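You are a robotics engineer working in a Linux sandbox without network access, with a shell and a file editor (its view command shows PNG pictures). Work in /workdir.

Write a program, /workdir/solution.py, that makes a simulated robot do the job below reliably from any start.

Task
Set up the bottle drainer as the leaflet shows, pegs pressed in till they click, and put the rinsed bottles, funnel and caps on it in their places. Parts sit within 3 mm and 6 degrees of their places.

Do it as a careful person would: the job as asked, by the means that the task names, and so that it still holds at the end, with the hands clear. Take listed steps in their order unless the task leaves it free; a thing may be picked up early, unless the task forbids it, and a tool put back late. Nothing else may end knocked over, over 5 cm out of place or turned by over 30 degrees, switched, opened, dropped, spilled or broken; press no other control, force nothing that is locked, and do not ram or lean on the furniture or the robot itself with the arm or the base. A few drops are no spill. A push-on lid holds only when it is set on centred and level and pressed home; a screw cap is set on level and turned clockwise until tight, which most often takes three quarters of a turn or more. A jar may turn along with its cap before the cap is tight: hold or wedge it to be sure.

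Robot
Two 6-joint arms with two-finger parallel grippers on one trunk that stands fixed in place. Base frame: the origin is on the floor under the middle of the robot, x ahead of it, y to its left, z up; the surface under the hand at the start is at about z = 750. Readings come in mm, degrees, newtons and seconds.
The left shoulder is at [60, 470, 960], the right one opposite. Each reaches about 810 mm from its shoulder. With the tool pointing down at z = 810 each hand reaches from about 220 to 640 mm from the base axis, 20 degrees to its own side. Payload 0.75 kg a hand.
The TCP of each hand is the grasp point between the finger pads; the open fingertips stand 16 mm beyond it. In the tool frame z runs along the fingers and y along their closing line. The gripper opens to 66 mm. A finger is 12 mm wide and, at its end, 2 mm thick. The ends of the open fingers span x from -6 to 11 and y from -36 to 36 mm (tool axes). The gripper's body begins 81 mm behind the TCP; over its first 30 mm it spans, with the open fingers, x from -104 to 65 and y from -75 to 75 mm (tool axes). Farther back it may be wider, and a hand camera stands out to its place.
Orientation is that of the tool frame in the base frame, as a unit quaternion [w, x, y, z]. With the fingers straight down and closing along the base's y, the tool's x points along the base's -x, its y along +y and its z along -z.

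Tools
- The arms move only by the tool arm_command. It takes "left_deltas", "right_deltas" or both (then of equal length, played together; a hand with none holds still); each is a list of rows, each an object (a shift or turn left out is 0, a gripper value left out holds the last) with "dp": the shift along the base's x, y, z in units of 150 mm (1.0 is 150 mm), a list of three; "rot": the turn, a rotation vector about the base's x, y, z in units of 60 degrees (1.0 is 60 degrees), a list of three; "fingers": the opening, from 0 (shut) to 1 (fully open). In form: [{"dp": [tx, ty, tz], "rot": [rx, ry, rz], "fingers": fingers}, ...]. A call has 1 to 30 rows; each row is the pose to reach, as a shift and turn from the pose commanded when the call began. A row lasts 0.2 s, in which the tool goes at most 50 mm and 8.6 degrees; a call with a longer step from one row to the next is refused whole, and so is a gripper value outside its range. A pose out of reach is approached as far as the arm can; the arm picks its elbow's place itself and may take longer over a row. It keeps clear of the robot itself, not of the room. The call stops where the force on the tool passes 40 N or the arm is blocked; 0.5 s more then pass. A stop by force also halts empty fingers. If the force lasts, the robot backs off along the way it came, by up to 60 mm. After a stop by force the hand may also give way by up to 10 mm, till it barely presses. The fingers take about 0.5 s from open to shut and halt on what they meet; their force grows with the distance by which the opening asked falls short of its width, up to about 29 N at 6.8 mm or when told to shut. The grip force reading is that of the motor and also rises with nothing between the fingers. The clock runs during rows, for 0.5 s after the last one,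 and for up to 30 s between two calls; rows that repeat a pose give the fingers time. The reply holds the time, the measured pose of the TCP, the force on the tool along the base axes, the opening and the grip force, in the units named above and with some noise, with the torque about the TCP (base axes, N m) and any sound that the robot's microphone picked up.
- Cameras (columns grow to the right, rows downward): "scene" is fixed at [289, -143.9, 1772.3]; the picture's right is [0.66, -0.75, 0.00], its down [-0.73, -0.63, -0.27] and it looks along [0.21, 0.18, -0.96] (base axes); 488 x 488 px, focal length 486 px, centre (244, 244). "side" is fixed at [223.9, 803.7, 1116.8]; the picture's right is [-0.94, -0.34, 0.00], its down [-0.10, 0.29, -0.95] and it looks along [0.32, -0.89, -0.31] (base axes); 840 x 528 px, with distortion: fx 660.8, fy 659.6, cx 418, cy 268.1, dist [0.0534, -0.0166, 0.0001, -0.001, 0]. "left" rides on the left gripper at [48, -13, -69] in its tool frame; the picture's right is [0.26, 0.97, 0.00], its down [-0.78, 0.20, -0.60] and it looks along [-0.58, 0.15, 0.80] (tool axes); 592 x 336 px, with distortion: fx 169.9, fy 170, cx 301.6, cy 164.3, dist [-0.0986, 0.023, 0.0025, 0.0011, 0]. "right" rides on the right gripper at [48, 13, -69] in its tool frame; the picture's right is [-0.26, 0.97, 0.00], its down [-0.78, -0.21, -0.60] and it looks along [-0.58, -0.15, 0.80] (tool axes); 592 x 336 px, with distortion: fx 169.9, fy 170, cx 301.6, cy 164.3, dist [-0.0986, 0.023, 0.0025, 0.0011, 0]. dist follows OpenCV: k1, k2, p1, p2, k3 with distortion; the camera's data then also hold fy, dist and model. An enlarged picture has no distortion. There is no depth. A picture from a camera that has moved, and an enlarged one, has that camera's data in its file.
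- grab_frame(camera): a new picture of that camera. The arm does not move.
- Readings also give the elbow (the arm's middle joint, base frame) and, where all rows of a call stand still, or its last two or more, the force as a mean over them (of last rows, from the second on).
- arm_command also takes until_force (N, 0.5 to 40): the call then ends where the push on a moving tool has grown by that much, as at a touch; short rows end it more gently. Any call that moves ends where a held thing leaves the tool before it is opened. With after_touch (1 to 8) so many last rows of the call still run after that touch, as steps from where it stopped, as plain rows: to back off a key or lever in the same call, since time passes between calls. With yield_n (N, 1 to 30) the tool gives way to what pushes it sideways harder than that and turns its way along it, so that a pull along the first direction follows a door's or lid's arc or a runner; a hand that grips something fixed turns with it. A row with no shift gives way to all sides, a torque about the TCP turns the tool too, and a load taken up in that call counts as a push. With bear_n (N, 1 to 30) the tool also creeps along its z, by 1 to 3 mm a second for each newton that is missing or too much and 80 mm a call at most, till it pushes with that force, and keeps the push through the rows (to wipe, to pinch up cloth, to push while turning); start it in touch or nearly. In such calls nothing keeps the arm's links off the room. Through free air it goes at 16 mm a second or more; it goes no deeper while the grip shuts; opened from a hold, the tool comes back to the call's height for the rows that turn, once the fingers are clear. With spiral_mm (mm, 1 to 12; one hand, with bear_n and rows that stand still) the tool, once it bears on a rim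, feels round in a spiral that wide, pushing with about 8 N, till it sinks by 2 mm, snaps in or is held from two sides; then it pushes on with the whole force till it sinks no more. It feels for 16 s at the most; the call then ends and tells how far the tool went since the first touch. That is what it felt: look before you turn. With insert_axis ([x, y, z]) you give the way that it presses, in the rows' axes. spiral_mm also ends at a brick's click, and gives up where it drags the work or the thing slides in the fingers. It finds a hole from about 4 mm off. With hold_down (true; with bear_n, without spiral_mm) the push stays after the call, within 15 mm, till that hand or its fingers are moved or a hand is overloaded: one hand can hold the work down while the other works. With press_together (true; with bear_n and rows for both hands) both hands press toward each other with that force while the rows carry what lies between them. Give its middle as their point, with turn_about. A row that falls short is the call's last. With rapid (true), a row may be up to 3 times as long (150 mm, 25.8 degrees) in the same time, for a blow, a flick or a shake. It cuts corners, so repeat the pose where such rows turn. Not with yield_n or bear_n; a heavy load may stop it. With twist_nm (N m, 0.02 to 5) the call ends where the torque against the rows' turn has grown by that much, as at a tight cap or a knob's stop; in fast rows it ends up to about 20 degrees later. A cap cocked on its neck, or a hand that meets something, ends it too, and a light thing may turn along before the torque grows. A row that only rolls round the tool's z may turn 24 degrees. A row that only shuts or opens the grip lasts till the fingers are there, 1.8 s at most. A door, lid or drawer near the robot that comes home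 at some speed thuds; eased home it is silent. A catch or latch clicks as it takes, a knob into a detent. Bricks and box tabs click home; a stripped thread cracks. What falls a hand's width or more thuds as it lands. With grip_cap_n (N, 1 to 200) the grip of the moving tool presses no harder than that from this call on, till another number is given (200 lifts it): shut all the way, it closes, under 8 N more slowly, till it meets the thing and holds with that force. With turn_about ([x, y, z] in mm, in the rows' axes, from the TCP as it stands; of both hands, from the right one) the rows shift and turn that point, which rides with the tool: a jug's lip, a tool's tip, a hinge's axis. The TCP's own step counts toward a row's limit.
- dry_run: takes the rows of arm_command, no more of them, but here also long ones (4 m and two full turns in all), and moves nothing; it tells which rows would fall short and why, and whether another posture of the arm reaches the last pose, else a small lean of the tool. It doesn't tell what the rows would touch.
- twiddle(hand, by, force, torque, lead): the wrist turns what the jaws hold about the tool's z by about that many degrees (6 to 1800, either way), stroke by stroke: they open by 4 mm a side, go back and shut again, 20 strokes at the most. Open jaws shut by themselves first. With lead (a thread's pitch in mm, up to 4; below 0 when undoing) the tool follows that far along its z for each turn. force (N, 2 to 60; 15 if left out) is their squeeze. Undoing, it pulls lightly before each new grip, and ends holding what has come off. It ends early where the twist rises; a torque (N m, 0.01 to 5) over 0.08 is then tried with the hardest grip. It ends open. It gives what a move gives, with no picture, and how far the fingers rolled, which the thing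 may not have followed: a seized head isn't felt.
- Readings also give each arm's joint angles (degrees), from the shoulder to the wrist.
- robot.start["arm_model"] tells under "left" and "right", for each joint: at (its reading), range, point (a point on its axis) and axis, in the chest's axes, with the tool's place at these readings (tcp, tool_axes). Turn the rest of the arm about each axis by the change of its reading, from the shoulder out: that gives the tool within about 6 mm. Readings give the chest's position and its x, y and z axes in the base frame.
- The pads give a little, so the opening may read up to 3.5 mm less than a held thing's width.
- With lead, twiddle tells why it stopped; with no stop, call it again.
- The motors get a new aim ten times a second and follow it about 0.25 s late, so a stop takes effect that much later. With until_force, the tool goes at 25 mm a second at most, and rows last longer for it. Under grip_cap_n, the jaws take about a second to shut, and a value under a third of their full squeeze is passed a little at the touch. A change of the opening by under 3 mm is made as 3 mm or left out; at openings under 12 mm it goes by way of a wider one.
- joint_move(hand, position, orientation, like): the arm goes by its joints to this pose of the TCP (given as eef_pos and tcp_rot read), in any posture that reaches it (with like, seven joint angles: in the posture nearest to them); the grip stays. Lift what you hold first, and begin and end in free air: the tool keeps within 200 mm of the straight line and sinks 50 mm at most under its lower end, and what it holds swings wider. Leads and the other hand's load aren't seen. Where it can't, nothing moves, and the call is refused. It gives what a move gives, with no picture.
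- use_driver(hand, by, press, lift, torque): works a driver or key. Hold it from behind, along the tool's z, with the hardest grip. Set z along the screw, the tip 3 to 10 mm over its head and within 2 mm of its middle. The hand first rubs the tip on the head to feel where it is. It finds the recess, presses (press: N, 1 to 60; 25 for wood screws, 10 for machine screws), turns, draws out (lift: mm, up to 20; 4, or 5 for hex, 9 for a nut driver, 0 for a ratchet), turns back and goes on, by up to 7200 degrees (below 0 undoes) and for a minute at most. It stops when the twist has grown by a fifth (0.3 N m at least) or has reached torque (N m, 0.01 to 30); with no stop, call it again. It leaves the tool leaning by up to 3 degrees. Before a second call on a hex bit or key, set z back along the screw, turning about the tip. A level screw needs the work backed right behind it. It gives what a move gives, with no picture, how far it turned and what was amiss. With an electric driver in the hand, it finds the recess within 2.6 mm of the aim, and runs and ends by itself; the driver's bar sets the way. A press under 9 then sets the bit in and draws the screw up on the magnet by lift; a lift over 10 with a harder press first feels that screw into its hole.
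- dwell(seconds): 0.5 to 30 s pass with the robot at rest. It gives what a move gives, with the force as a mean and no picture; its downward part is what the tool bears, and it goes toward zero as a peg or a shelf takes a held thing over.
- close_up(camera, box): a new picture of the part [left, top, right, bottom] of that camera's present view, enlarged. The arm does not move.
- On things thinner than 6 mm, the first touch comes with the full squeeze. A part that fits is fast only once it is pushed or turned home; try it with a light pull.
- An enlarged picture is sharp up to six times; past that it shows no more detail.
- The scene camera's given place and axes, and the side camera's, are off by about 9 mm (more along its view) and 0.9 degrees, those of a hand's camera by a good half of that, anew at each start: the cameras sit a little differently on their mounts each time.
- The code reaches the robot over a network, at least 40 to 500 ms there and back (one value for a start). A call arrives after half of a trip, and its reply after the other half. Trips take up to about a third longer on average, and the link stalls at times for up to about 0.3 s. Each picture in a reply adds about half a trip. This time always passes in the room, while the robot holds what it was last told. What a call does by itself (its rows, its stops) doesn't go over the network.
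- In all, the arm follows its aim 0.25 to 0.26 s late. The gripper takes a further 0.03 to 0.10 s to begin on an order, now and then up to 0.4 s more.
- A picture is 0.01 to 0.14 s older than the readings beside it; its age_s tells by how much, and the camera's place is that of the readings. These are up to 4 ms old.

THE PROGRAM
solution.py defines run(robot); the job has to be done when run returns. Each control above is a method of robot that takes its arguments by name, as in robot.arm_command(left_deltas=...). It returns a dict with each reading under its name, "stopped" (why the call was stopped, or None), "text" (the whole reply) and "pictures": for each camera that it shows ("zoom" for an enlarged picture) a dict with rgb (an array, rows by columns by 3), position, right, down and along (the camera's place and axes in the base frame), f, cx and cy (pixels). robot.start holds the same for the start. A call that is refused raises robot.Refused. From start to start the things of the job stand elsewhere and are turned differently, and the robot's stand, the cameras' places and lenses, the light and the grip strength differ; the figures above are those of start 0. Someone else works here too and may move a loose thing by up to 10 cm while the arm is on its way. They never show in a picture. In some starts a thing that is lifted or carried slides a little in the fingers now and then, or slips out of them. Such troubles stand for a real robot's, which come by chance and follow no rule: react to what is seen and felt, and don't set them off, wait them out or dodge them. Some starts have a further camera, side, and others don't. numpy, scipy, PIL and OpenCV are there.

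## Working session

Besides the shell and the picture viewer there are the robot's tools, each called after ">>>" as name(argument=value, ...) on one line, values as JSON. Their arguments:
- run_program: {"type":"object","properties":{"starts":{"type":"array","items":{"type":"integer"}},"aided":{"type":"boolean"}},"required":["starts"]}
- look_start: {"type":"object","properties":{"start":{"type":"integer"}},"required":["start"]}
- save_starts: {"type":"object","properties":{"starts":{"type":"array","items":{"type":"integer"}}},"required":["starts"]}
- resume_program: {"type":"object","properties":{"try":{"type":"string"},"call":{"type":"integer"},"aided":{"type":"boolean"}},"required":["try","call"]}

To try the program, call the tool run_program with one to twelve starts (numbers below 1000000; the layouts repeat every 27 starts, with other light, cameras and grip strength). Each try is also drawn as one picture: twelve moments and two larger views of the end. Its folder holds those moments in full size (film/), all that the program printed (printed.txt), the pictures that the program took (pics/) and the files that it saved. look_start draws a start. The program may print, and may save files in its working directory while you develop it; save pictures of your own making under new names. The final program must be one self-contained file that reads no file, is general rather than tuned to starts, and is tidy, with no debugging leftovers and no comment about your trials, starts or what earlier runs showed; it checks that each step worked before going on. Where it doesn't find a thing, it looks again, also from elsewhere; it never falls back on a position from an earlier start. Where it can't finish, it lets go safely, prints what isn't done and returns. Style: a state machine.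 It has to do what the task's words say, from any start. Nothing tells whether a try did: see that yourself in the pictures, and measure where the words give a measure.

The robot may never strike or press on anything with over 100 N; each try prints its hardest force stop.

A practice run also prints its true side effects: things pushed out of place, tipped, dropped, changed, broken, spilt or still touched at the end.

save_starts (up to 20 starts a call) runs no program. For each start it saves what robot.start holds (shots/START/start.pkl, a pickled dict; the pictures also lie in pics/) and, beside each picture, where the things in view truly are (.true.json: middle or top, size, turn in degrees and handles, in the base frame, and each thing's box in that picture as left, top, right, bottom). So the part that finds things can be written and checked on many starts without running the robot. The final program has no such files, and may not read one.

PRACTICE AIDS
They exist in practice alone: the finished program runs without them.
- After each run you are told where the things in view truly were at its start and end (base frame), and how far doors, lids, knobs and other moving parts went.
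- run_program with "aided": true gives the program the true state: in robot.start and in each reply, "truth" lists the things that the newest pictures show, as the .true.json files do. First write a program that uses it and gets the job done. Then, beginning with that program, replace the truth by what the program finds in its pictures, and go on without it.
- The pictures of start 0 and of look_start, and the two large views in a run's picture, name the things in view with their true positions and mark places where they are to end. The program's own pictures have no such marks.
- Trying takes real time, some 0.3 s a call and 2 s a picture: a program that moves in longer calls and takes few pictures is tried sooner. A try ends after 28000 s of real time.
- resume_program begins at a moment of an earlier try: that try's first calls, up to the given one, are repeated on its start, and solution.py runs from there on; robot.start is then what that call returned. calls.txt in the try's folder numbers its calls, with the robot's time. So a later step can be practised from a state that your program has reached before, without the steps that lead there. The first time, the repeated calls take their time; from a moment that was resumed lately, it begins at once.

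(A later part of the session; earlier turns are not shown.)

>>> run_program(starts=[32,34,36,38,39,41,43,44,47,48,49,50], aided=true)

```text
start 32: the program ran to its end; ended at 986 s after 669 calls; force stops 0; side effects: none; picture: runs/019_start32/film.png
truly, at the start (base frame, mm): bottle drainer middle [399.0, 46.0, 762.0], turned -92.0 degrees; cap rail middle [339.0, -243.0, 768.0], turned -93.0 degrees; rinsed pink bottle middle [449.0, 413.0, 771.0], turned -87.0 degrees; rinsed cap middle [252.0, -135.0, 763.0], turned -116.0 degrees; rinsed green bottle middle [453.0, 339.0, 771.0], turned -87.0 degrees; rinsed cap middle [276.0, -191.0, 763.0], turned -93.0 degrees; rinsed orange bottle middle [298.0, 330.0, 769.0], turned -87.0 degrees; rinsed cap middle [257.0, -236.0, 763.0], turned -87.0 degrees; rinsed purple bottle middle [303.0, 255.0, 769.0], turned -87.0 degrees; rinsed cap middle [271.0, -287.0, 763.0], turned -93.0 degrees; rinsed yellow bottle middle [294.0, 405.0, 769.0], turned -87.0 degrees; rinsed cap middle [268.0, -335.0, 763.0], turned -93.0 degrees; small funnel middle [465.0, 265.0, 787.0], turned -87.0 degrees; long peg middle [406.0, -146.0, 830.0], turned -93.0 degrees; long peg middle [404.0, -186.0, 830.0], turned -93.0 degrees; long peg middle [402.0, -226.0, 830.0], turned -93.0 degrees
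truly, at the end (base frame, mm): bottle drainer middle [400.0, 46.0, 762.0], turned -91.0 degrees; cap rail middle [342.0, -244.0, 768.0], turned -95.0 degrees; rinsed pink bottle middle [459.0, 127.0, 845.0], turned 89.0 degrees; rinsed cap middle [253.0, -137.0, 763.0], turned -117.0 degrees; rinsed green bottle middle [455.0, -37.0, 845.0], turned 87.0 degrees; rinsed cap middle [275.0, -194.0, 763.0], turned -94.0 degrees; rinsed orange bottle middle [394.0, 129.0, 827.0], turned 88.0 degrees; rinsed cap middle [256.0, -239.0, 763.0], turned -88.0 degrees; rinsed purple bottle middle [391.0, 46.0, 827.0], turned 89.0 degrees; rinsed cap middle [268.0, -290.0, 763.0], turned -94.0 degrees; rinsed yellow bottle middle [389.0, -36.0, 826.0], turned -93.0 degrees; rinsed cap middle [265.0, -338.0, 763.0], turned -94.0 degrees; small funnel middle [457.0, 45.0, 803.0], turned 2.0 degrees; long peg middle [460.0, 127.0, 830.0], turned 17.0 degrees; long peg middle [458.0, 45.0, 830.0], turned 30.0 degrees; long peg middle [456.0, -37.0, 830.0], turned -60.0 degrees
SUMMARY done 12/18; 90 redo middle long peg [4.98 2.15] | 133 redo right long peg [4.49 1.94] | 150 redo right long peg [3.18 1.39] | 167 redo right long peg [3.85 1.67] | 193 fetch cap rail: the right arm was stopped: stopped in row 4 (right hand): the held thing left the tool; the commanded pose is now the measured one | 209 fetch cap rail: the fingers did not close on the cap rail | 224 fetch cap rail: the fingers did not close on the cap rail | 239 fetch cap rail: the fingers did not close on the cap rail | 254 fetch cap rail: the fingers did not close on the cap rail | 269 fetch cap rail: the fingers did not close on the cap rail | 284 fetch cap rail: the fingers did not close on the cap rail | 299 fetch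 cap rail: the fingers did not close on the cap rail | 333 redo left short peg [3.15 1.88] | 376 redo middle short peg [2.31 1.36] | 393 redo middle short peg [4.08 2.41] | 409 redo middle short peg [2.41 1.44]

start 34: the program ran to its end; ended at 968 s after 705 calls; force stops 0; side effects: none; picture: runs/019_start34/film.png
truly, at the start (base frame, mm): bottle drainer middle [417.0, 41.0, 762.0], turned -91.0 degrees; cap rail middle [350.0, -253.0, 768.0], turned -91.0 degrees; rinsed pink bottle middle [462.0, 394.0, 771.0], turned -90.0 degrees; rinsed cap middle [285.0, -156.0, 763.0], turned -91.0 degrees; rinsed green bottle middle [462.0, 319.0, 771.0], turned -90.0 degrees; rinsed cap middle [284.0, -204.0, 763.0], turned -91.0 degrees; rinsed orange bottle middle [307.0, 319.0, 769.0], turned -90.0 degrees; rinsed cap middle [284.0, -252.0, 763.0], turned -91.0 degrees; rinsed purple bottle middle [307.0, 244.0, 769.0], turned -90.0 degrees; rinsed cap middle [459.0, -298.0, 759.0], turned 22.0 degrees; rinsed yellow bottle middle [307.0, 394.0, 769.0], turned -90.0 degrees; rinsed cap middle [282.0, -348.0, 763.0], turned -91.0 degrees; small funnel middle [470.0, 246.0, 787.0], turned -90.0 degrees; long peg middle [413.0, -154.0, 830.0], turned -91.0 degrees; long peg middle [413.0, -194.0, 830.0], turned -91.0 degrees; long peg middle [412.0, -234.0, 830.0], turned -91.0 degrees
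truly, at the end (base frame, mm): bottle drainer middle [417.0, 42.0, 762.0], turned -91.0 degrees; cap rail middle [347.0, 42.0, 776.0], turned -91.0 degrees; rinsed pink bottle middle [477.0, 122.0, 845.0], turned 90.0 degrees; rinsed cap middle [348.0, 130.0, 787.0], turned -2.0 degrees; rinsed green bottle middle [474.0, -43.0, 845.0], turned 89.0 degrees; rinsed cap middle [348.0, 86.0, 787.0], turned -35.0 degrees; rinsed orange bottle middle [411.0, 123.0, 826.0], turned 88.0 degrees; rinsed cap middle [348.0, 42.0, 787.0], turned 164.0 degrees; rinsed purple bottle middle [409.0, 41.0, 826.0], turned 88.0 degrees; rinsed cap middle [346.0, 0.0, 787.0], turned 37.0 degrees; rinsed yellow bottle middle [408.0, -40.0, 826.0], turned -93.0 degrees; rinsed cap middle [346.0, -45.0, 787.0], turned 44.0 degrees; small funnel middle [476.0, 40.0, 803.0], turned -1.0 degrees; long peg middle [477.0, 122.0, 830.0], turned 14.0 degrees; long peg middle [475.0, 40.0, 830.0], turned 30.0 degrees; long peg middle [474.0, -41.0, 830.0], turned -59.0 degrees
SUMMARY done 18/18; 106 redo middle long peg [3.62 1.56] | 147 redo right long peg [2.62 1.13] | 164 redo right long peg [2.49 1.08] | 288 press right short peg: the right short peg did not snap in | 587 redo cap 2 [2.47 0.4 ]

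start 36: the program ran to its end; ended at 1271 s after 796 calls; force stops 0; side effects: none; picture: runs/019_start36/film.png
truly, at the start (base frame, mm): bottle drainer middle [424.0, -36.0, 762.0], turned -91.0 degrees; cap rail middle [328.0, -346.0, 768.0], turned -87.0 degrees; rinsed pink bottle middle [454.0, 314.0, 771.0], turned -90.0 degrees; rinsed cap middle [459.0, -374.0, 759.0], turned -19.0 degrees; rinsed green bottle middle [454.0, 239.0, 771.0], turned -90.0 degrees; rinsed cap middle [260.0, -301.0, 763.0], turned -87.0 degrees; rinsed orange bottle middle [299.0, 240.0, 769.0], turned -90.0 degrees; rinsed cap middle [232.0, -245.0, 763.0], turned -24.0 degrees; rinsed purple bottle middle [298.0, 165.0, 769.0], turned -90.0 degrees; rinsed cap middle [264.0, -397.0, 763.0], turned -87.0 degrees; rinsed yellow bottle middle [299.0, 315.0, 769.0], turned -90.0 degrees; rinsed cap middle [266.0, -445.0, 763.0], turned -87.0 degrees; small funnel middle [461.0, 165.0, 787.0], turned -90.0 degrees; long peg middle [385.0, -243.0, 830.0], turned -87.0 degrees; long peg middle [387.0, -283.0, 830.0], turned -87.0 degrees; long peg middle [389.0, -323.0, 830.0], turned -87.0 degrees
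truly, at the end (base frame, mm): bottle drainer middle [424.0, -36.0, 762.0], turned -91.0 degrees; cap rail middle [355.0, -35.0, 776.0], turned 89.0 degrees; rinsed pink bottle middle [483.0, 45.0, 845.0], turned 89.0 degrees; rinsed cap middle [355.0, -35.0, 787.0], turned 10.0 degrees; rinsed green bottle middle [480.0, -119.0, 845.0], turned -91.0 degrees; rinsed cap middle [356.0, 8.0, 787.0], turned 121.0 degrees; rinsed orange bottle middle [417.0, 46.0, 827.0], turned 89.0 degrees; rinsed cap middle [357.0, 54.0, 787.0], turned 168.0 degrees; rinsed purple bottle middle [415.0, -36.0, 826.0], turned 86.0 degrees; rinsed cap middle [352.0, -80.0, 787.0], turned 31.0 degrees; rinsed yellow bottle middle [414.0, -117.0, 827.0], turned -92.0 degrees; rinsed cap middle [352.0, -124.0, 787.0], turned 58.0 degrees; small funnel middle [481.0, -36.0, 803.0], turned -17.0 degrees; long peg middle [484.0, 44.0, 830.0], turned -31.0 degrees; long peg middle [482.0, -37.0, 830.0], turned 57.0 degrees; long peg middle [480.0, -119.0, 830.0], turned -31.0 degrees
SUMMARY done 18/18; 37 calibrate None: the left camera did not see the drainer well | 73 calibrate None: the left camera did not see the drainer well | 94 calibrate None: the right camera did not see the drainer well | 130 calibrate None: the left camera did not see the drainer well | 221 redo middle long peg [2.42 1.05] | 317 redo left short peg [3.01 1.79] | 414 fetch green bottle: the green bottle is not where it was | 765 redo cap 5 [2.99 0.48]

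start 38: the program ran to its end; ended at 1119 s after 709 calls; force stops 0; side effects: none; picture: runs/019_start38/film.png
truly, at the start (base frame, mm): bottle drainer middle [497.0, -40.0, 762.0], turned -86.0 degrees; cap rail middle [443.0, -341.0, 768.0], turned -88.0 degrees; rinsed pink bottle middle [571.0, 322.0, 771.0], turned -91.0 degrees; rinsed cap middle [373.0, -248.0, 763.0], turned -88.0 degrees; rinsed green bottle middle [570.0, 247.0, 771.0], turned -91.0 degrees; rinsed cap middle [375.0, -296.0, 763.0], turned -88.0 degrees; rinsed orange bottle middle [415.0, 249.0, 769.0], turned -91.0 degrees; rinsed cap middle [377.0, -344.0, 763.0], turned -88.0 degrees; rinsed purple bottle middle [414.0, 174.0, 769.0], turned -91.0 degrees; rinsed cap middle [379.0, -392.0, 763.0], turned -88.0 degrees; rinsed yellow bottle middle [416.0, 324.0, 769.0], turned -91.0 degrees; rinsed cap middle [381.0, -440.0, 763.0], turned -88.0 degrees; small funnel middle [577.0, 173.0, 787.0], turned -91.0 degrees; long peg middle [501.0, -239.0, 830.0], turned -88.0 degrees; long peg middle [503.0, -279.0, 830.0], turned -88.0 degrees; long peg middle [504.0, -319.0, 830.0], turned -88.0 degrees
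truly, at the end (base frame, mm): bottle drainer middle [497.0, -40.0, 762.0], turned -86.0 degrees; cap rail middle [428.0, -44.0, 776.0], turned -86.0 degrees; rinsed pink bottle middle [550.0, 46.0, 844.0], turned 93.0 degrees; rinsed cap middle [420.0, 44.0, 787.0], turned -145.0 degrees; rinsed green bottle middle [561.0, -119.0, 844.0], turned -87.0 degrees; rinsed cap middle [424.0, -1.0, 787.0], turned -175.0 degrees; rinsed orange bottle middle [485.0, 41.0, 826.0], turned 93.0 degrees; rinsed cap middle [427.0, -44.0, 787.0], turned 65.0 degrees; rinsed purple bottle middle [489.0, -39.0, 826.0], turned -87.0 degrees; rinsed cap middle [432.0, -89.0, 787.0], turned -159.0 degrees; rinsed yellow bottle middle [495.0, -123.0, 827.0], turned -87.0 degrees; rinsed cap middle [433.0, -131.0, 787.0], turned 82.0 degrees; small funnel middle [556.0, -36.0, 803.0], turned -127.0 degrees; long peg middle [550.0, 45.0, 830.0], turned 4.0 degrees; long peg middle [555.0, -36.0, 830.0], turned 19.0 degrees; long peg middle [561.0, -118.0, 830.0], turned 33.0 degrees
SUMMARY done 18/18; 70 redo left long peg [2.39 1.08] | 115 redo middle long peg [2.69 1.17] | 271 press right short peg: the right short peg did not snap in | 314 fetch funnel: the funnel is not where it was

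start 39: the program ran to its end; ended at 598 s after 327 calls; force stops 0; side effects: none; picture: runs/019_start39/film.png
truly, at the start (base frame, mm): bottle drainer middle [425.0, -47.0, 762.0], turned -97.0 degrees; cap rail middle [336.0, -355.0, 768.0], turned -89.0 degrees; rinsed pink bottle middle [466.0, 305.0, 771.0], turned -90.0 degrees; rinsed cap middle [267.0, -261.0, 763.0], turned -89.0 degrees; rinsed green bottle middle [466.0, 230.0, 771.0], turned -90.0 degrees; rinsed cap middle [246.0, -308.0, 763.0], turned -18.0 degrees; rinsed orange bottle middle [311.0, 230.0, 769.0], turned -90.0 degrees; rinsed cap middle [270.0, -357.0, 763.0], turned -89.0 degrees; rinsed purple bottle middle [311.0, 155.0, 769.0], turned -90.0 degrees; rinsed cap middle [257.0, -403.0, 763.0], turned -89.0 degrees; rinsed yellow bottle middle [311.0, 305.0, 769.0], turned -90.0 degrees; rinsed cap middle [272.0, -453.0, 763.0], turned -89.0 degrees; small funnel middle [473.0, 156.0, 787.0], turned -90.0 degrees; long peg middle [395.0, -253.0, 830.0], turned -89.0 degrees; long peg middle [396.0, -293.0, 830.0], turned -89.0 degrees; long peg middle [397.0, -333.0, 830.0], turned -89.0 degrees
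truly, at the end (base frame, mm): bottle drainer middle [425.0, -47.0, 762.0], turned -96.0 degrees; cap rail middle [340.0, -354.0, 768.0], turned -88.0 degrees; rinsed pink bottle middle [466.0, 305.0, 771.0], turned -90.0 degrees; rinsed cap middle [266.0, -262.0, 763.0], turned -89.0 degrees; rinsed green bottle middle [466.0, 230.0, 771.0], turned -90.0 degrees; rinsed cap middle [244.0, -310.0, 763.0], turned -18.0 degrees; rinsed orange bottle middle [311.0, 230.0, 769.0], turned -90.0 degrees; rinsed cap middle [269.0, -358.0, 763.0], turned -89.0 degrees; rinsed purple bottle middle [311.0, 155.0, 769.0], turned -90.0 degrees; rinsed cap middle [256.0, -404.0, 763.0], turned -89.0 degrees; rinsed yellow bottle middle [311.0, 305.0, 769.0], turned -90.0 degrees; rinsed cap middle [271.0, -454.0, 763.0], turned -89.0 degrees; small funnel middle [473.0, 156.0, 787.0], turned -90.0 degrees; long peg middle [492.0, 28.0, 830.0], turned 38.0 degrees; long peg middle [482.0, -53.0, 830.0], turned 55.0 degrees; long peg middle [473.0, -135.0, 830.0], turned -37.0 degrees
SUMMARY done 4/18; 61 redo left long peg [4.25 1.85] | 109 redo middle long peg [3.78 1.61] | 159 fetch cap rail: the fingers do not get round the cap rail | 172 fetch cap rail: the cap rail is not where it was | 182 fetch cap rail: the cap rail is not where it was | 192 fetch cap rail: the cap rail is not where it was | 202 fetch cap rail: the cap rail is not where it was | 212 fetch cap rail: the cap rail is not where it was | 222 fetch cap rail: the cap rail is not where it was | 232 fetch cap rail: the cap rail is not where it was | 275 fetch middle short peg: the fingers did not close on the middle short peg | 287 fetch middle short peg: the middle short peg is not where it was | 300 fetch middle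 short peg: the fingers did not close on the middle short peg | 315 fetch middle short peg: the fingers did not close on the middle short peg | 327 fetch middle short peg: the middle short peg is not where it was

start 41: the program ran to its end; ended at 1197 s after 919 calls; force stops 0; side effects: none; picture: runs/019_start41/film.png
truly, at the start (base frame, mm): bottle drainer middle [461.0, -96.0, 762.0], turned -83.0 degrees; cap rail middle [396.0, -390.0, 768.0], turned -92.0 degrees; rinsed pink bottle middle [515.0, 263.0, 771.0], turned -95.0 degrees; rinsed cap middle [316.0, -283.0, 763.0], turned -174.0 degrees; rinsed green bottle middle [509.0, 189.0, 771.0], turned -95.0 degrees; rinsed cap middle [331.0, -340.0, 763.0], turned -92.0 degrees; rinsed orange bottle middle [354.0, 202.0, 769.0], turned -95.0 degrees; rinsed cap middle [330.0, -388.0, 763.0], turned -92.0 degrees; rinsed purple bottle middle [348.0, 127.0, 769.0], turned -95.0 degrees; rinsed cap middle [328.0, -436.0, 763.0], turned -92.0 degrees; rinsed yellow bottle middle [361.0, 277.0, 769.0], turned -95.0 degrees; rinsed cap middle [327.0, -484.0, 763.0], turned -92.0 degrees; small funnel middle [510.0, 115.0, 787.0], turned -95.0 degrees; long peg middle [460.0, -292.0, 830.0], turned -92.0 degrees; long peg middle [459.0, -332.0, 830.0], turned -92.0 degrees; long peg middle [458.0, -372.0, 830.0], turned -92.0 degrees
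truly, at the end (base frame, mm): bottle drainer middle [461.0, -96.0, 762.0], turned -83.0 degrees; cap rail middle [392.0, -105.0, 776.0], turned 97.0 degrees; rinsed pink bottle middle [507.0, -8.0, 845.0], turned -83.0 degrees; rinsed cap middle [381.0, -17.0, 787.0], turned 57.0 degrees; rinsed green bottle middle [528.0, -170.0, 845.0], turned -80.0 degrees; rinsed cap middle [386.0, -62.0, 787.0], turned 35.0 degrees; rinsed orange bottle middle [442.0, -15.0, 827.0], turned 95.0 degrees; rinsed cap middle [393.0, -106.0, 787.0], turned 34.0 degrees; rinsed purple bottle middle [453.0, -97.0, 827.0], turned -85.0 degrees; rinsed cap middle [397.0, -148.0, 787.0], turned 65.0 degrees; rinsed yellow bottle middle [466.0, -179.0, 826.0], turned -79.0 degrees; rinsed cap middle [403.0, -192.0, 787.0], turned 94.0 degrees; small funnel middle [518.0, -90.0, 803.0], turned -12.0 degrees; long peg middle [508.0, -8.0, 830.0], turned -39.0 degrees; long peg middle [518.0, -89.0, 830.0], turned 51.0 degrees; long peg middle [529.0, -170.0, 830.0], turned 34.0 degrees
SUMMARY done 17/18; 56 press left long peg: the left long peg did not snap in | 82 redo left long peg [5.72 2.48] | 131 redo middle long peg [3.43 1.49] | 176 redo right long peg [3.74 1.62] | 193 redo right long peg [2.24 0.96] | 587 redo yellow bottle [6.34 6.28] | 612 redo yellow bottle [7.17 7.6 ] | 639 redo yellow bottle [7.13 7.93] | 662 redo yellow bottle [6.09 5.04] | 688 redo yellow bottle [5.55 5.63] | 706 redo yellow bottle [ 2.89 10.85] | 741 redo yellow bottle [8.64 8.2 ] | 744 adjust yellow bottle: the fingers did not close on the yellow bottle | 836 redo cap 3 [2.63 0.21]

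start 43: the program ran to its end; ended at 1328 s after 705 calls; force stops 0; side effects: none; picture: runs/019_start43/film.png
truly, at the start (base frame, mm): bottle drainer middle [513.0, 52.0, 762.0], turned -91.0 degrees; cap rail middle [471.0, -247.0, 768.0], turned -94.0 degrees; rinsed pink bottle middle [561.0, 429.0, 771.0], turned -88.0 degrees; rinsed cap middle [426.0, -148.0, 763.0], turned 14.0 degrees; rinsed green bottle middle [564.0, 354.0, 771.0], turned -88.0 degrees; rinsed cap middle [408.0, -194.0, 763.0], turned -94.0 degrees; rinsed orange bottle middle [409.0, 348.0, 769.0], turned -88.0 degrees; rinsed cap middle [378.0, -242.0, 763.0], turned 104.0 degrees; rinsed purple bottle middle [411.0, 273.0, 769.0], turned -88.0 degrees; rinsed cap middle [401.0, -290.0, 763.0], turned -94.0 degrees; rinsed yellow bottle middle [406.0, 423.0, 769.0], turned -88.0 degrees; rinsed cap middle [398.0, -338.0, 763.0], turned -94.0 degrees; small funnel middle [574.0, 281.0, 787.0], turned -88.0 degrees; long peg middle [540.0, -152.0, 830.0], turned -94.0 degrees; long peg middle [537.0, -192.0, 830.0], turned -94.0 degrees; long peg middle [534.0, -232.0, 830.0], turned -94.0 degrees
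truly, at the end (base frame, mm): bottle drainer middle [479.0, 50.0, 762.0], turned -92.0 degrees; cap rail middle [409.0, 52.0, 776.0], turned -92.0 degrees; rinsed pink bottle middle [540.0, 129.0, 844.0], turned 86.0 degrees; rinsed cap middle [412.0, 140.0, 787.0], turned -5.0 degrees; rinsed green bottle middle [533.0, -33.0, 845.0], turned -96.0 degrees; rinsed cap middle [411.0, 97.0, 787.0], turned 157.0 degrees; rinsed orange bottle middle [472.0, 133.0, 827.0], turned 86.0 degrees; rinsed cap middle [409.0, 54.0, 787.0], turned 147.0 degrees; rinsed purple bottle middle [471.0, 50.0, 826.0], turned 87.0 degrees; rinsed cap middle [407.0, 8.0, 787.0], turned -37.0 degrees; rinsed yellow bottle middle [468.0, -31.0, 826.0], turned -95.0 degrees; rinsed cap middle [405.0, -34.0, 787.0], turned -127.0 degrees; small funnel middle [537.0, 48.0, 803.0], turned -134.0 degrees; long peg middle [540.0, 130.0, 830.0], turned -145.0 degrees; long peg middle [537.0, 48.0, 830.0], turned -30.0 degrees; long peg middle [534.0, -34.0, 830.0], turned 14.0 degrees
SUMMARY done 18/18; 95 press left long peg: the left long peg did not snap in | 177 redo right long peg [2.72 1.18] | 296 press right short peg: the right short peg did not snap in | 562 redo cap 1 [2.69 0.24]

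start 44: the program ran to its end; ended at 1338 s after 756 calls; force stops 0; side effects: none; picture: runs/019_start44/film.png
truly, at the start (base frame, mm): bottle drainer middle [501.0, -48.0, 762.0], turned -91.0 degrees; cap rail middle [398.0, -340.0, 768.0], turned -90.0 degrees; rinsed pink bottle middle [522.0, 315.0, 771.0], turned -92.0 degrees; rinsed cap middle [313.0, -256.0, 763.0], turned -5.0 degrees; rinsed green bottle middle [520.0, 240.0, 771.0], turned -92.0 degrees; rinsed cap middle [510.0, -280.0, 759.0], turned 114.0 degrees; rinsed orange bottle middle [365.0, 245.0, 769.0], turned -92.0 degrees; rinsed cap middle [511.0, -417.0, 759.0], turned -129.0 degrees; rinsed purple bottle middle [362.0, 170.0, 769.0], turned -92.0 degrees; rinsed cap middle [329.0, -322.0, 763.0], turned -65.0 degrees; rinsed yellow bottle middle [367.0, 320.0, 769.0], turned -92.0 degrees; rinsed cap middle [332.0, -436.0, 763.0], turned -90.0 degrees; small funnel middle [525.0, 166.0, 787.0], turned -92.0 degrees; long peg middle [460.0, -240.0, 830.0], turned -90.0 degrees; long peg middle [460.0, -280.0, 830.0], turned -90.0 degrees; long peg middle [460.0, -320.0, 830.0], turned -90.0 degrees
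truly, at the end (base frame, mm): bottle drainer middle [502.0, -47.0, 762.0], turned -91.0 degrees; cap rail middle [432.0, -46.0, 776.0], turned -91.0 degrees; rinsed pink bottle middle [561.0, 33.0, 844.0], turned 88.0 degrees; rinsed cap middle [433.0, 41.0, 787.0], turned -127.0 degrees; rinsed green bottle middle [557.0, -132.0, 845.0], turned -96.0 degrees; rinsed cap middle [434.0, -3.0, 787.0], turned 127.0 degrees; rinsed orange bottle middle [495.0, 36.0, 827.0], turned 87.0 degrees; rinsed cap middle [430.0, -90.0, 787.0], turned -114.0 degrees; rinsed purple bottle middle [493.0, -47.0, 827.0], turned -92.0 degrees; rinsed cap middle [432.0, -46.0, 787.0], turned 82.0 degrees; rinsed yellow bottle middle [492.0, -129.0, 826.0], turned -92.0 degrees; rinsed cap middle [429.0, -134.0, 787.0], turned 59.0 degrees; small funnel middle [559.0, -48.0, 803.0], turned -4.0 degrees; long peg middle [561.0, 33.0, 830.0], turned -30.0 degrees; long peg middle [560.0, -49.0, 830.0], turned -31.0 degrees; long peg middle [558.0, -130.0, 830.0], turned -45.0 degrees
SUMMARY done 18/18; 22 calibrate None: the right camera did not see the drainer well | 113 redo middle long peg [4.65 2.01] | 154 press right long peg: the right long peg did not snap in | 175 redo right long peg [5.77 2.5 ] | 192 redo right long peg [2.71 1.18] | 260 redo left short peg [3.5  2.08] | 330 press right short peg: the right short peg did not snap in | 655 fetch cap 3: the cap 3 is not where it was

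start 47: the program ran to its end; ended at 665 s after 299 calls; force stops 0; side effects: none; picture: runs/019_start47/film.png
truly, at the start (base frame, mm): bottle drainer middle [519.0, -100.0, 762.0], turned -87.0 degrees; cap rail middle [448.0, -390.0, 768.0], turned -90.0 degrees; rinsed pink bottle middle [551.0, 266.0, 771.0], turned -92.0 degrees; rinsed cap middle [559.0, -315.0, 759.0], turned -156.0 degrees; rinsed green bottle middle [549.0, 191.0, 771.0], turned -92.0 degrees; rinsed cap middle [338.0, -233.0, 759.0], turned -149.0 degrees; rinsed orange bottle middle [394.0, 195.0, 769.0], turned -92.0 degrees; rinsed cap middle [393.0, -425.0, 763.0], turned 83.0 degrees; rinsed purple bottle middle [392.0, 120.0, 769.0], turned -92.0 degrees; rinsed cap middle [365.0, -337.0, 763.0], turned 34.0 degrees; rinsed yellow bottle middle [396.0, 270.0, 769.0], turned -92.0 degrees; rinsed cap middle [382.0, -486.0, 763.0], turned -90.0 degrees; small funnel middle [554.0, 117.0, 787.0], turned -92.0 degrees; long peg middle [510.0, -290.0, 830.0], turned -90.0 degrees; long peg middle [510.0, -330.0, 830.0], turned -90.0 degrees; long peg middle [510.0, -370.0, 830.0], turned -90.0 degrees
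truly, at the end (base frame, mm): bottle drainer middle [519.0, -100.0, 762.0], turned -87.0 degrees; cap rail middle [448.0, -390.0, 768.0], turned -90.0 degrees; rinsed pink bottle middle [551.0, 266.0, 771.0], turned -92.0 degrees; rinsed cap middle [559.0, -315.0, 759.0], turned -156.0 degrees; rinsed green bottle middle [549.0, 191.0, 771.0], turned -92.0 degrees; rinsed cap middle [338.0, -233.0, 759.0], turned -149.0 degrees; rinsed orange bottle middle [394.0, 195.0, 769.0], turned -92.0 degrees; rinsed cap middle [393.0, -425.0, 763.0], turned 83.0 degrees; rinsed purple bottle middle [392.0, 120.0, 769.0], turned -92.0 degrees; rinsed cap middle [365.0, -337.0, 763.0], turned 34.0 degrees; rinsed yellow bottle middle [396.0, 270.0, 769.0], turned -92.0 degrees; rinsed cap middle [382.0, -486.0, 763.0], turned -90.0 degrees; small funnel middle [554.0, 117.0, 787.0], turned -92.0 degrees; long peg middle [510.0, -290.0, 830.0], turned -90.0 degrees; long peg middle [510.0, -330.0, 830.0], turned -90.0 degrees; long peg middle [510.0, -370.0, 830.0], turned -90.0 degrees
SUMMARY done 0/18; 23 calibrate None: the right camera did not see the drainer well | 46 calibrate None: the right camera did not see the drainer well | 69 calibrate None: the right camera did not see the drainer well | 92 calibrate None: the right camera did not see the drainer well | 115 calibrate None: the right camera did not see the drainer well | 138 calibrate None: the right camera did not see the drainer well | 161 calibrate None: the right camera did not see the drainer well | 184 calibrate None: the right camera did not see the drainer well | 207 calibrate None: the right camera did not see the drainer well | 230 calibrate None: the right camera did not see the drainer well | 253 calibrate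 None: the right camera did not see the drainer well | 276 calibrate None: the right camera did not see the drainer well | 299 calibrate None: the right camera did not see the drainer well

start 48: the program ran to its end; ended at 451 s after 261 calls; force stops 0; side effects: none; picture: runs/019_start48/film.png
truly, at the start (base frame, mm): bottle drainer middle [468.0, 5.0, 762.0], turned -85.0 degrees; cap rail middle [385.0, -302.0, 768.0], turned -84.0 degrees; rinsed pink bottle middle [502.0, 357.0, 771.0], turned -90.0 degrees; rinsed cap middle [329.0, -207.0, 763.0], turned -88.0 degrees; rinsed green bottle middle [502.0, 282.0, 771.0], turned -90.0 degrees; rinsed cap middle [319.0, -140.0, 759.0], turned -73.0 degrees; rinsed orange bottle middle [348.0, 282.0, 769.0], turned -90.0 degrees; rinsed cap middle [294.0, -291.0, 763.0], turned 92.0 degrees; rinsed purple bottle middle [348.0, 207.0, 769.0], turned -90.0 degrees; rinsed cap middle [325.0, -357.0, 763.0], turned -84.0 degrees; rinsed yellow bottle middle [348.0, 357.0, 769.0], turned -90.0 degrees; rinsed cap middle [330.0, -405.0, 763.0], turned -84.0 degrees; small funnel middle [510.0, 208.0, 787.0], turned -90.0 degrees; long peg middle [436.0, -196.0, 830.0], turned -84.0 degrees; long peg middle [441.0, -236.0, 830.0], turned -84.0 degrees; long peg middle [445.0, -276.0, 830.0], turned -84.0 degrees
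truly, at the end (base frame, mm): bottle drainer middle [468.0, 5.0, 762.0], turned -85.0 degrees; cap rail middle [385.0, -302.0, 768.0], turned -84.0 degrees; rinsed pink bottle middle [502.0, 357.0, 771.0], turned -90.0 degrees; rinsed cap middle [329.0, -207.0, 763.0], turned -88.0 degrees; rinsed green bottle middle [502.0, 282.0, 771.0], turned -90.0 degrees; rinsed cap middle [319.0, -140.0, 759.0], turned -73.0 degrees; rinsed orange bottle middle [348.0, 282.0, 769.0], turned -90.0 degrees; rinsed cap middle [294.0, -291.0, 763.0], turned 92.0 degrees; rinsed purple bottle middle [348.0, 207.0, 769.0], turned -90.0 degrees; rinsed cap middle [325.0, -357.0, 763.0], turned -84.0 degrees; rinsed yellow bottle middle [348.0, 357.0, 769.0], turned -90.0 degrees; rinsed cap middle [330.0, -405.0, 763.0], turned -84.0 degrees; small funnel middle [510.0, 208.0, 787.0], turned -90.0 degrees; long peg middle [436.0, -196.0, 830.0], turned -84.0 degrees; long peg middle [441.0, -236.0, 830.0], turned -84.0 degrees; long peg middle [445.0, -276.0, 830.0], turned -84.0 degrees
SUMMARY done 0/18; 21 calibrate None: the right camera did not see the drainer well | 41 calibrate None: the right camera did not see the drainer well | 61 calibrate None: the right camera did not see the drainer well | 81 calibrate None: the right camera did not see the drainer well | 101 calibrate None: the right camera did not see the drainer well | 121 calibrate None: the right camera did not see the drainer well | 141 calibrate None: the right camera did not see the drainer well | 161 calibrate None: the right camera did not see the drainer well | 181 calibrate None: the right camera did not see the drainer well | 201 calibrate None: the right camera did not see the drainer well | 221 calibrate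 None: the right camera did not see the drainer well | 241 calibrate None: the right camera did not see the drainer well | 261 calibrate None: the right camera did not see the drainer well

start 49: the program ran to its end; ended at 1328 s after 761 calls; force stops 0; side effects: none; picture: runs/019_start49/film.png
truly, at the start (base frame, mm): bottle drainer middle [557.0, -48.0, 762.0], turned -88.0 degrees; cap rail middle [477.0, -338.0, 768.0], turned -85.0 degrees; rinsed pink bottle middle [604.0, 309.0, 771.0], turned -91.0 degrees; rinsed cap middle [403.0, -247.0, 763.0], turned -85.0 degrees; rinsed green bottle middle [603.0, 234.0, 771.0], turned -91.0 degrees; rinsed cap middle [407.0, -295.0, 763.0], turned -85.0 degrees; rinsed orange bottle middle [448.0, 236.0, 769.0], turned -91.0 degrees; rinsed cap middle [411.0, -343.0, 763.0], turned -85.0 degrees; rinsed purple bottle middle [447.0, 161.0, 769.0], turned -91.0 degrees; rinsed cap middle [415.0, -391.0, 763.0], turned -85.0 degrees; rinsed yellow bottle middle [450.0, 311.0, 769.0], turned -91.0 degrees; rinsed cap middle [419.0, -439.0, 763.0], turned -85.0 degrees; small funnel middle [609.0, 160.0, 787.0], turned -91.0 degrees; long peg middle [531.0, -233.0, 830.0], turned -85.0 degrees; long peg middle [534.0, -273.0, 830.0], turned -85.0 degrees; long peg middle [537.0, -313.0, 830.0], turned -85.0 degrees
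truly, at the end (base frame, mm): bottle drainer middle [522.0, -53.0, 762.0], turned -88.0 degrees; cap rail middle [451.0, -56.0, 776.0], turned -88.0 degrees; rinsed pink bottle middle [577.0, 32.0, 844.0], turned 91.0 degrees; rinsed cap middle [447.0, 34.0, 787.0], turned -144.0 degrees; rinsed green bottle middle [582.0, -132.0, 844.0], turned -90.0 degrees; rinsed cap middle [448.0, -12.0, 787.0], turned -175.0 degrees; rinsed orange bottle middle [511.0, 29.0, 826.0], turned 90.0 degrees; rinsed cap middle [452.0, -56.0, 787.0], turned -173.0 degrees; rinsed purple bottle middle [514.0, -53.0, 826.0], turned -90.0 degrees; rinsed cap middle [452.0, -99.0, 787.0], turned -15.0 degrees; rinsed yellow bottle middle [517.0, -135.0, 827.0], turned -90.0 degrees; rinsed cap middle [455.0, -142.0, 787.0], turned -160.0 degrees; small funnel middle [579.0, -51.0, 803.0], turned 104.0 degrees; long peg middle [577.0, 31.0, 830.0], turned 17.0 degrees; long peg middle [579.0, -52.0, 830.0], turned -43.0 degrees; long peg middle [582.0, -133.0, 830.0], turned 26.0 degrees
SUMMARY done 18/18; 114 press middle long peg: the middle long peg did not snap in | 135 redo middle long peg [3.  1.3] | 179 redo right long peg [4.25 1.87] | 196 redo right long peg [3.78 1.62] | 321 redo right short peg [2.41 1.39] | 593 redo yellow bottle [3.07 3.25] | 692 fetch cap 4: the cap 4 is not where it was

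start 50: the program ran to its end; ended at 986 s after 681 calls; force stops 1, the hardest at 40 N; side effects: none; picture: runs/019_start50/film.png
truly, at the start (base frame, mm): bottle drainer middle [401.0, -101.0, 762.0], turned -90.0 degrees; cap rail middle [339.0, -390.0, 768.0], turned -91.0 degrees; rinsed pink bottle middle [462.0, 252.0, 771.0], turned -90.0 degrees; rinsed cap middle [275.0, -293.0, 763.0], turned -91.0 degrees; rinsed green bottle middle [462.0, 177.0, 771.0], turned -90.0 degrees; rinsed cap middle [274.0, -341.0, 763.0], turned -91.0 degrees; rinsed orange bottle middle [307.0, 177.0, 769.0], turned -90.0 degrees; rinsed cap middle [290.0, -416.0, 763.0], turned -180.0 degrees; rinsed purple bottle middle [307.0, 102.0, 769.0], turned -90.0 degrees; rinsed cap middle [257.0, -244.0, 759.0], turned 103.0 degrees; rinsed yellow bottle middle [307.0, 252.0, 769.0], turned -90.0 degrees; rinsed cap middle [272.0, -485.0, 763.0], turned -91.0 degrees; small funnel middle [470.0, 103.0, 787.0], turned -90.0 degrees; long peg middle [403.0, -291.0, 830.0], turned -91.0 degrees; long peg middle [402.0, -331.0, 830.0], turned -91.0 degrees; long peg middle [402.0, -371.0, 830.0], turned -91.0 degrees
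truly, at the end (base frame, mm): bottle drainer middle [401.0, -101.0, 762.0], turned -90.0 degrees; cap rail middle [332.0, -100.0, 776.0], turned 90.0 degrees; rinsed pink bottle middle [460.0, -18.0, 845.0], turned 89.0 degrees; rinsed cap middle [331.0, -57.0, 787.0], turned 14.0 degrees; rinsed green bottle middle [459.0, -183.0, 844.0], turned -90.0 degrees; rinsed cap middle [331.0, -101.0, 787.0], turned 135.0 degrees; rinsed orange bottle middle [393.0, -18.0, 826.0], turned 88.0 degrees; rinsed cap middle [331.0, -145.0, 787.0], turned 44.0 degrees; rinsed purple bottle middle [393.0, -100.0, 826.0], turned -93.0 degrees; rinsed cap middle [330.0, -14.0, 787.0], turned -162.0 degrees; rinsed yellow bottle middle [393.0, -183.0, 826.0], turned -91.0 degrees; rinsed cap middle [331.0, -190.0, 787.0], turned 74.0 degrees; small funnel middle [458.0, -102.0, 803.0], turned -117.0 degrees; long peg middle [459.0, -19.0, 830.0], turned 60.0 degrees; long peg middle [459.0, -101.0, 830.0], turned 60.0 degrees; long peg middle [459.0, -183.0, 830.0], turned 43.0 degrees
SUMMARY done 18/18; 131 press right long peg: the right long peg did not snap in | 157 fetch cap rail: the right arm was stopped: stopped in row 7 (right hand): the force on the tool passed its limit at 40 N (the readings are from after the stop); the commanded pose is now the measured one | 219 press left short peg: the left short peg did not snap in | 541 redo cap 1 [2.47 0.72]
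```

```bash
cd /workdir/dev; cp -r ../src /tmp/src_019; export OMP_NUM_THREADS=1 OPENBLAS_NUM_THREADS=1; for s in 47 48 36; do echo "--- $s"; grep -m44 "fit#\|==\|TROUBLE" ../runs/019_start$s/trace.txt | awk '/calibrate/{f=1} f' | cut -c1-130 | head -30; done
```

```text
--- 47
--- 48
--- 36
```

```bash
cd /workdir/dev; for s in 47 48; do echo "--- $s"; awk '/== calibrate/{f=1} /TROUBLE/{print; exit} f' ../runs/019_start$s/trace.txt | cut -c1-130 | head -40; done; sed -n 1,14p ../runs/019_start47/trace.txt | cut -c1-200
```

```text
--- 47
[9 10] == calibrate None  cpu 4
[11 20]     fit#65 DRAINER white ['right'] sup 0.37/517 [-1.9 15.   5.9  0.5  0.8  1.3]
[11 20]     fit#66 DRAINER white ['right'] sup 1.00/513 [ 0.7  0.2  9.   3.6  1.6 -1.8]
[11 20]     fit#67 DRAINER white ['right'] sup 0.37/517 [-1.9 15.1  5.8  0.6  0.8  5.3]
[11 20]     fit#68 DRAINER white ['right'] sup 0.33/534 [-4.6 23.5 -9.7  3.1 -1.4 -1.8]
[13 24]     fit#69 DRAINER white ['right'] sup 1.00/507 [-1.5 -5.5  3.1  0.3 -0.2 -1.5]
[13 24]     fit#70 DRAINER white ['right'] sup 1.00/507 [-1.6 -5.5  3.1  0.3 -0.2  2.5]
[13 24]     fit#71 DRAINER white ['right'] sup 1.00/507 [ 1.3 -5.5  3.1  0.3 -0.2 -5.5]
[13 24]     fit#72 DRAINER white ['right'] sup 0.33/529 [ 5.4  3.3  3.   0.4 -0.3 -1.9]
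[15 27]     fit#73 DRAINER white ['right'] sup 1.00/423 [-0.4  4.3  1.3 -0.3  0.1 -0.1]
[15 27]     fit#74 DRAINER white ['right'] sup 1.00/423 [-0.4  4.3  1.3 -0.3  0.1 -4.1]
[15 27]     fit#75 DRAINER white ['right'] sup 1.00/423 [ 2.4  1.5  1.3 -0.3  0.1  3.9]
[15 27]     fit#76 DRAINER white ['right'] sup 0.21/423 [-2.8 -7.9  5.1 -0.4  1.6 -0.9]
[17 33]     fit#77 DRAINER white ['right'] sup 1.00/556 [ 3.   2.9 -3.4  0.4  1.2  0.8]
[17 33]     fit#78 DRAINER white ['right'] sup 1.00/556 [ 3.   2.9 -3.4  0.4  1.2  4.8]
[17 33]     fit#79 DRAINER white ['right'] sup 1.00/556 [ 0.2  2.9 -3.4  0.3  1.3 -3.2]
[17 33]     fit#80 DRAINER white ['right'] sup 0.23/546 [-4.5 -5.8 -3.4  0.4  1.3 -0.3]
[19 37]     fit#81 DRAINER white ['right'] sup 1.00/550 [ 0.5  0.2  0.1  0.5 -0.3 -0. ]
[19 37]     fit#82 DRAINER white ['right'] sup 1.00/550 [ 0.5  0.2  0.1  0.5 -0.2 -4. ]
[19 37]     fit#83 DRAINER white ['right'] sup 1.00/550 [ 0.5  0.2  0.1  0.5 -0.3  4. ]
[19 37]     fit#84 DRAINER white ['right'] sup 0.22/546 [ 0.3 -5.2 -0.1  0.5  0.1 -0.5]
[23 50]     fit#85 DRAINER white ['right'] sup 1.00/543 [ 0.2  1.2  1.8 -0.   0.9 -0.2]
[23 50]     fit#86 DRAINER white ['right'] sup 1.00/543 [ 0.2  1.2  1.8 -0.   0.9  3.8]
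[23 50]     fit#87 DRAINER white ['right'] sup 1.00/543 [ 3.1 -1.7  1.8 -0.1  0.9 -4.2]
[23 50]     fit#88 DRAINER white ['right'] sup 1.00/543 [  0.2 -23.    1.8  -0.    0.9  -0.6]
[23 50] TROUBLE calibrate None the right camera did not see the drainer well
--- 48
[9 9] == calibrate None  cpu 4
[11 17]     fit#65 DRAINER white ['right'] sup 1.00/545 [ 5.7  3.4 13.8  2.1  1.3 -5.5]
[11 17]     fit#66 DRAINER white ['right'] sup 1.00/545 [-0.   3.4 13.8  2.2  1.2 -1.5]
[11 17]     fit#67 DRAINER white ['right'] sup 1.00/545 [ 2.8  3.3 13.8  2.1  1.4 -9.5]
[11 17]     fit#68 DRAINER white ['right'] sup 0.46/543 [-8.2  6.2 -0.8  3.  -9.2 -1.7]
[13 22]     fit#69 DRAINER white ['right'] sup 1.00/565 [-3.4 -1.6  4.3  0.8  0.6  0.6]
[13 22]     fit#70 DRAINER white ['right'] sup 1.00/565 [-0.5 -1.6  4.3  0.8  0.6 -3.4]
[13 22]     fit#71 DRAINER white ['right'] sup 1.00/565 [-3.4 -1.6  4.3  0.8  0.5  4.6]
[13 22]     fit#72 DRAINER white ['right'] sup 1.00/565 [-4.7  2.8  4.3  0.8  0.6  0.3]
[15 27]     fit#73 DRAINER white ['right'] sup 1.00/524 [ 1.5 -0.3 -0.6 -0.7  0.6 -0.7]
[15 27]     fit#74 DRAINER white ['right'] sup 1.00/524 [ 4.4 -0.3 -0.6 -0.7  0.6  3.3]
[15 27]     fit#75 DRAINER white ['right'] sup 1.00/524 [ 4.4 -0.3 -0.6 -0.7  0.5 -4.7]
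[15 27]     fit#76 DRAINER white ['right'] sup 1.00/524 [-2.9 -5.8 -0.6 -0.7  0.6 -0.5]
[17 31]     fit#77 DRAINER white ['right'] sup 0.92/483 [ 1.5 -0.2  2.1 -0.2  0.4 -0.1]
[17 31]     fit#78 DRAINER white ['right'] sup 0.92/483 [ 1.5 -0.2  2.1 -0.1  0.4  3.9]
[17 31]     fit#79 DRAINER white ['right'] sup 0.92/483 [ 1.5 -0.2  2.1 -0.2  0.4 -4.1]
[17 31]     fit#80 DRAINER white ['right'] sup 0.92/483 [-2.1 -6.5  2.1 -0.2  0.4 -0.3]
[19 36]     fit#81 DRAINER white ['right'] sup 1.00/550 [ 1.   2.2 -1.8  0.4  0.4  0.3]
[19 36]     fit#82 DRAINER white ['right'] sup 1.00/550 [ 1.  -0.7 -1.8  0.4  0.4 -3.7]
[19 36]     fit#83 DRAINER white ['right'] sup 1.00/550 [ 1.   2.2 -1.8  0.4  0.4  4.3]
[19 36]     fit#84 DRAINER white ['right'] sup 1.00/550 [-4.9 -6.5 -1.8  0.4  0.4  0. ]
[21 39]     fit#85 DRAINER white ['right'] sup 1.00/544 [-0.  -0.1  0.5 -0.1  0.2  0. ]
[21 39]     fit#86 DRAINER white ['right'] sup 1.00/544 [-0.  -0.1  0.5 -0.1  0.2  4. ]
[21 39]     fit#87 DRAINER white ['right'] sup 1.00/544 [ 2.8  2.8  0.5 -0.1  0.2 -4. ]
[21 39]     fit#88 DRAINER white ['right'] sup 1.00/544 [-2.3 -5.3  0.5 -0.1  0.2 -0.1]
[21 39] TROUBLE calibrate None the right camera did not see the drainer well
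[0 0] == start None  cpu 1
[4 10] == survey None  cpu 1
[5 10]     fit#0 DRAINER white ['scene'] sup 1.00/568 [-0.5 -1.2 -1.2  0.2 -0.1 -0.8]
[5 10]     fit#1 DRAINER white ['scene'] sup 1.00/568 [-0.5 -1.2 -1.2  0.2 -0.1  3.2]
[5 10]     fit#2 DRAINER white ['scene'] sup 1.00/568 [-0.5 -1.2 -1.2  0.2 -0.1 -4.7]
[6 10]     fit#3 DRAINER white ['scene'] sup 1.00/568 [ 0.5  0.3 -1.5  0.1  0.   0. ]
[9 10]     fit#4 BOTTLE_TRAY black ['scene'] sup 0.92/160 [-1.3  1.5  0.8 -0.8 -0.4  1.1]
[9 10]     fit#5 BOTTLE_TRAY black ['scene'] sup 0.91/160 [-1.4  1.4  0.9 -0.8 -0.5 -1.9]
[9 10]     fit#6 BOTTLE_TRAY black ['scene'] sup 0.91/160 [-1.3  1.5  0.7 -0.8 -0.3  4.2]
[9 10]     fit#7 PARTS_TRAY blue ['scene'] sup 0.91/160 [ 1.4 -0.1 -4.6 -0.1  0.6 -0.2]
[9 10]     fit#8 PARTS_TRAY blue ['scene'] sup 0.91/160 [ 1.4 -0.1 -4.6 -0.   0.6  2.8]
[9 10]     fit#9 PARTS_TRAY blue ['scene'] sup 0.91/160 [ 1.4 -0.1 -4.6 -0.1  0.6 -3.2]
[9 10]     fit#10 HOLDER black ['scene'] sup 0.55/160 [-1.7  0.5  0.1  0.  -0.1  0. ]
[9 10]     fit#11 RAIL teal ['scene'] sup 0.99/136 [-2.4 -0.6 -0.1 -0.   0.1 -0.2]
```

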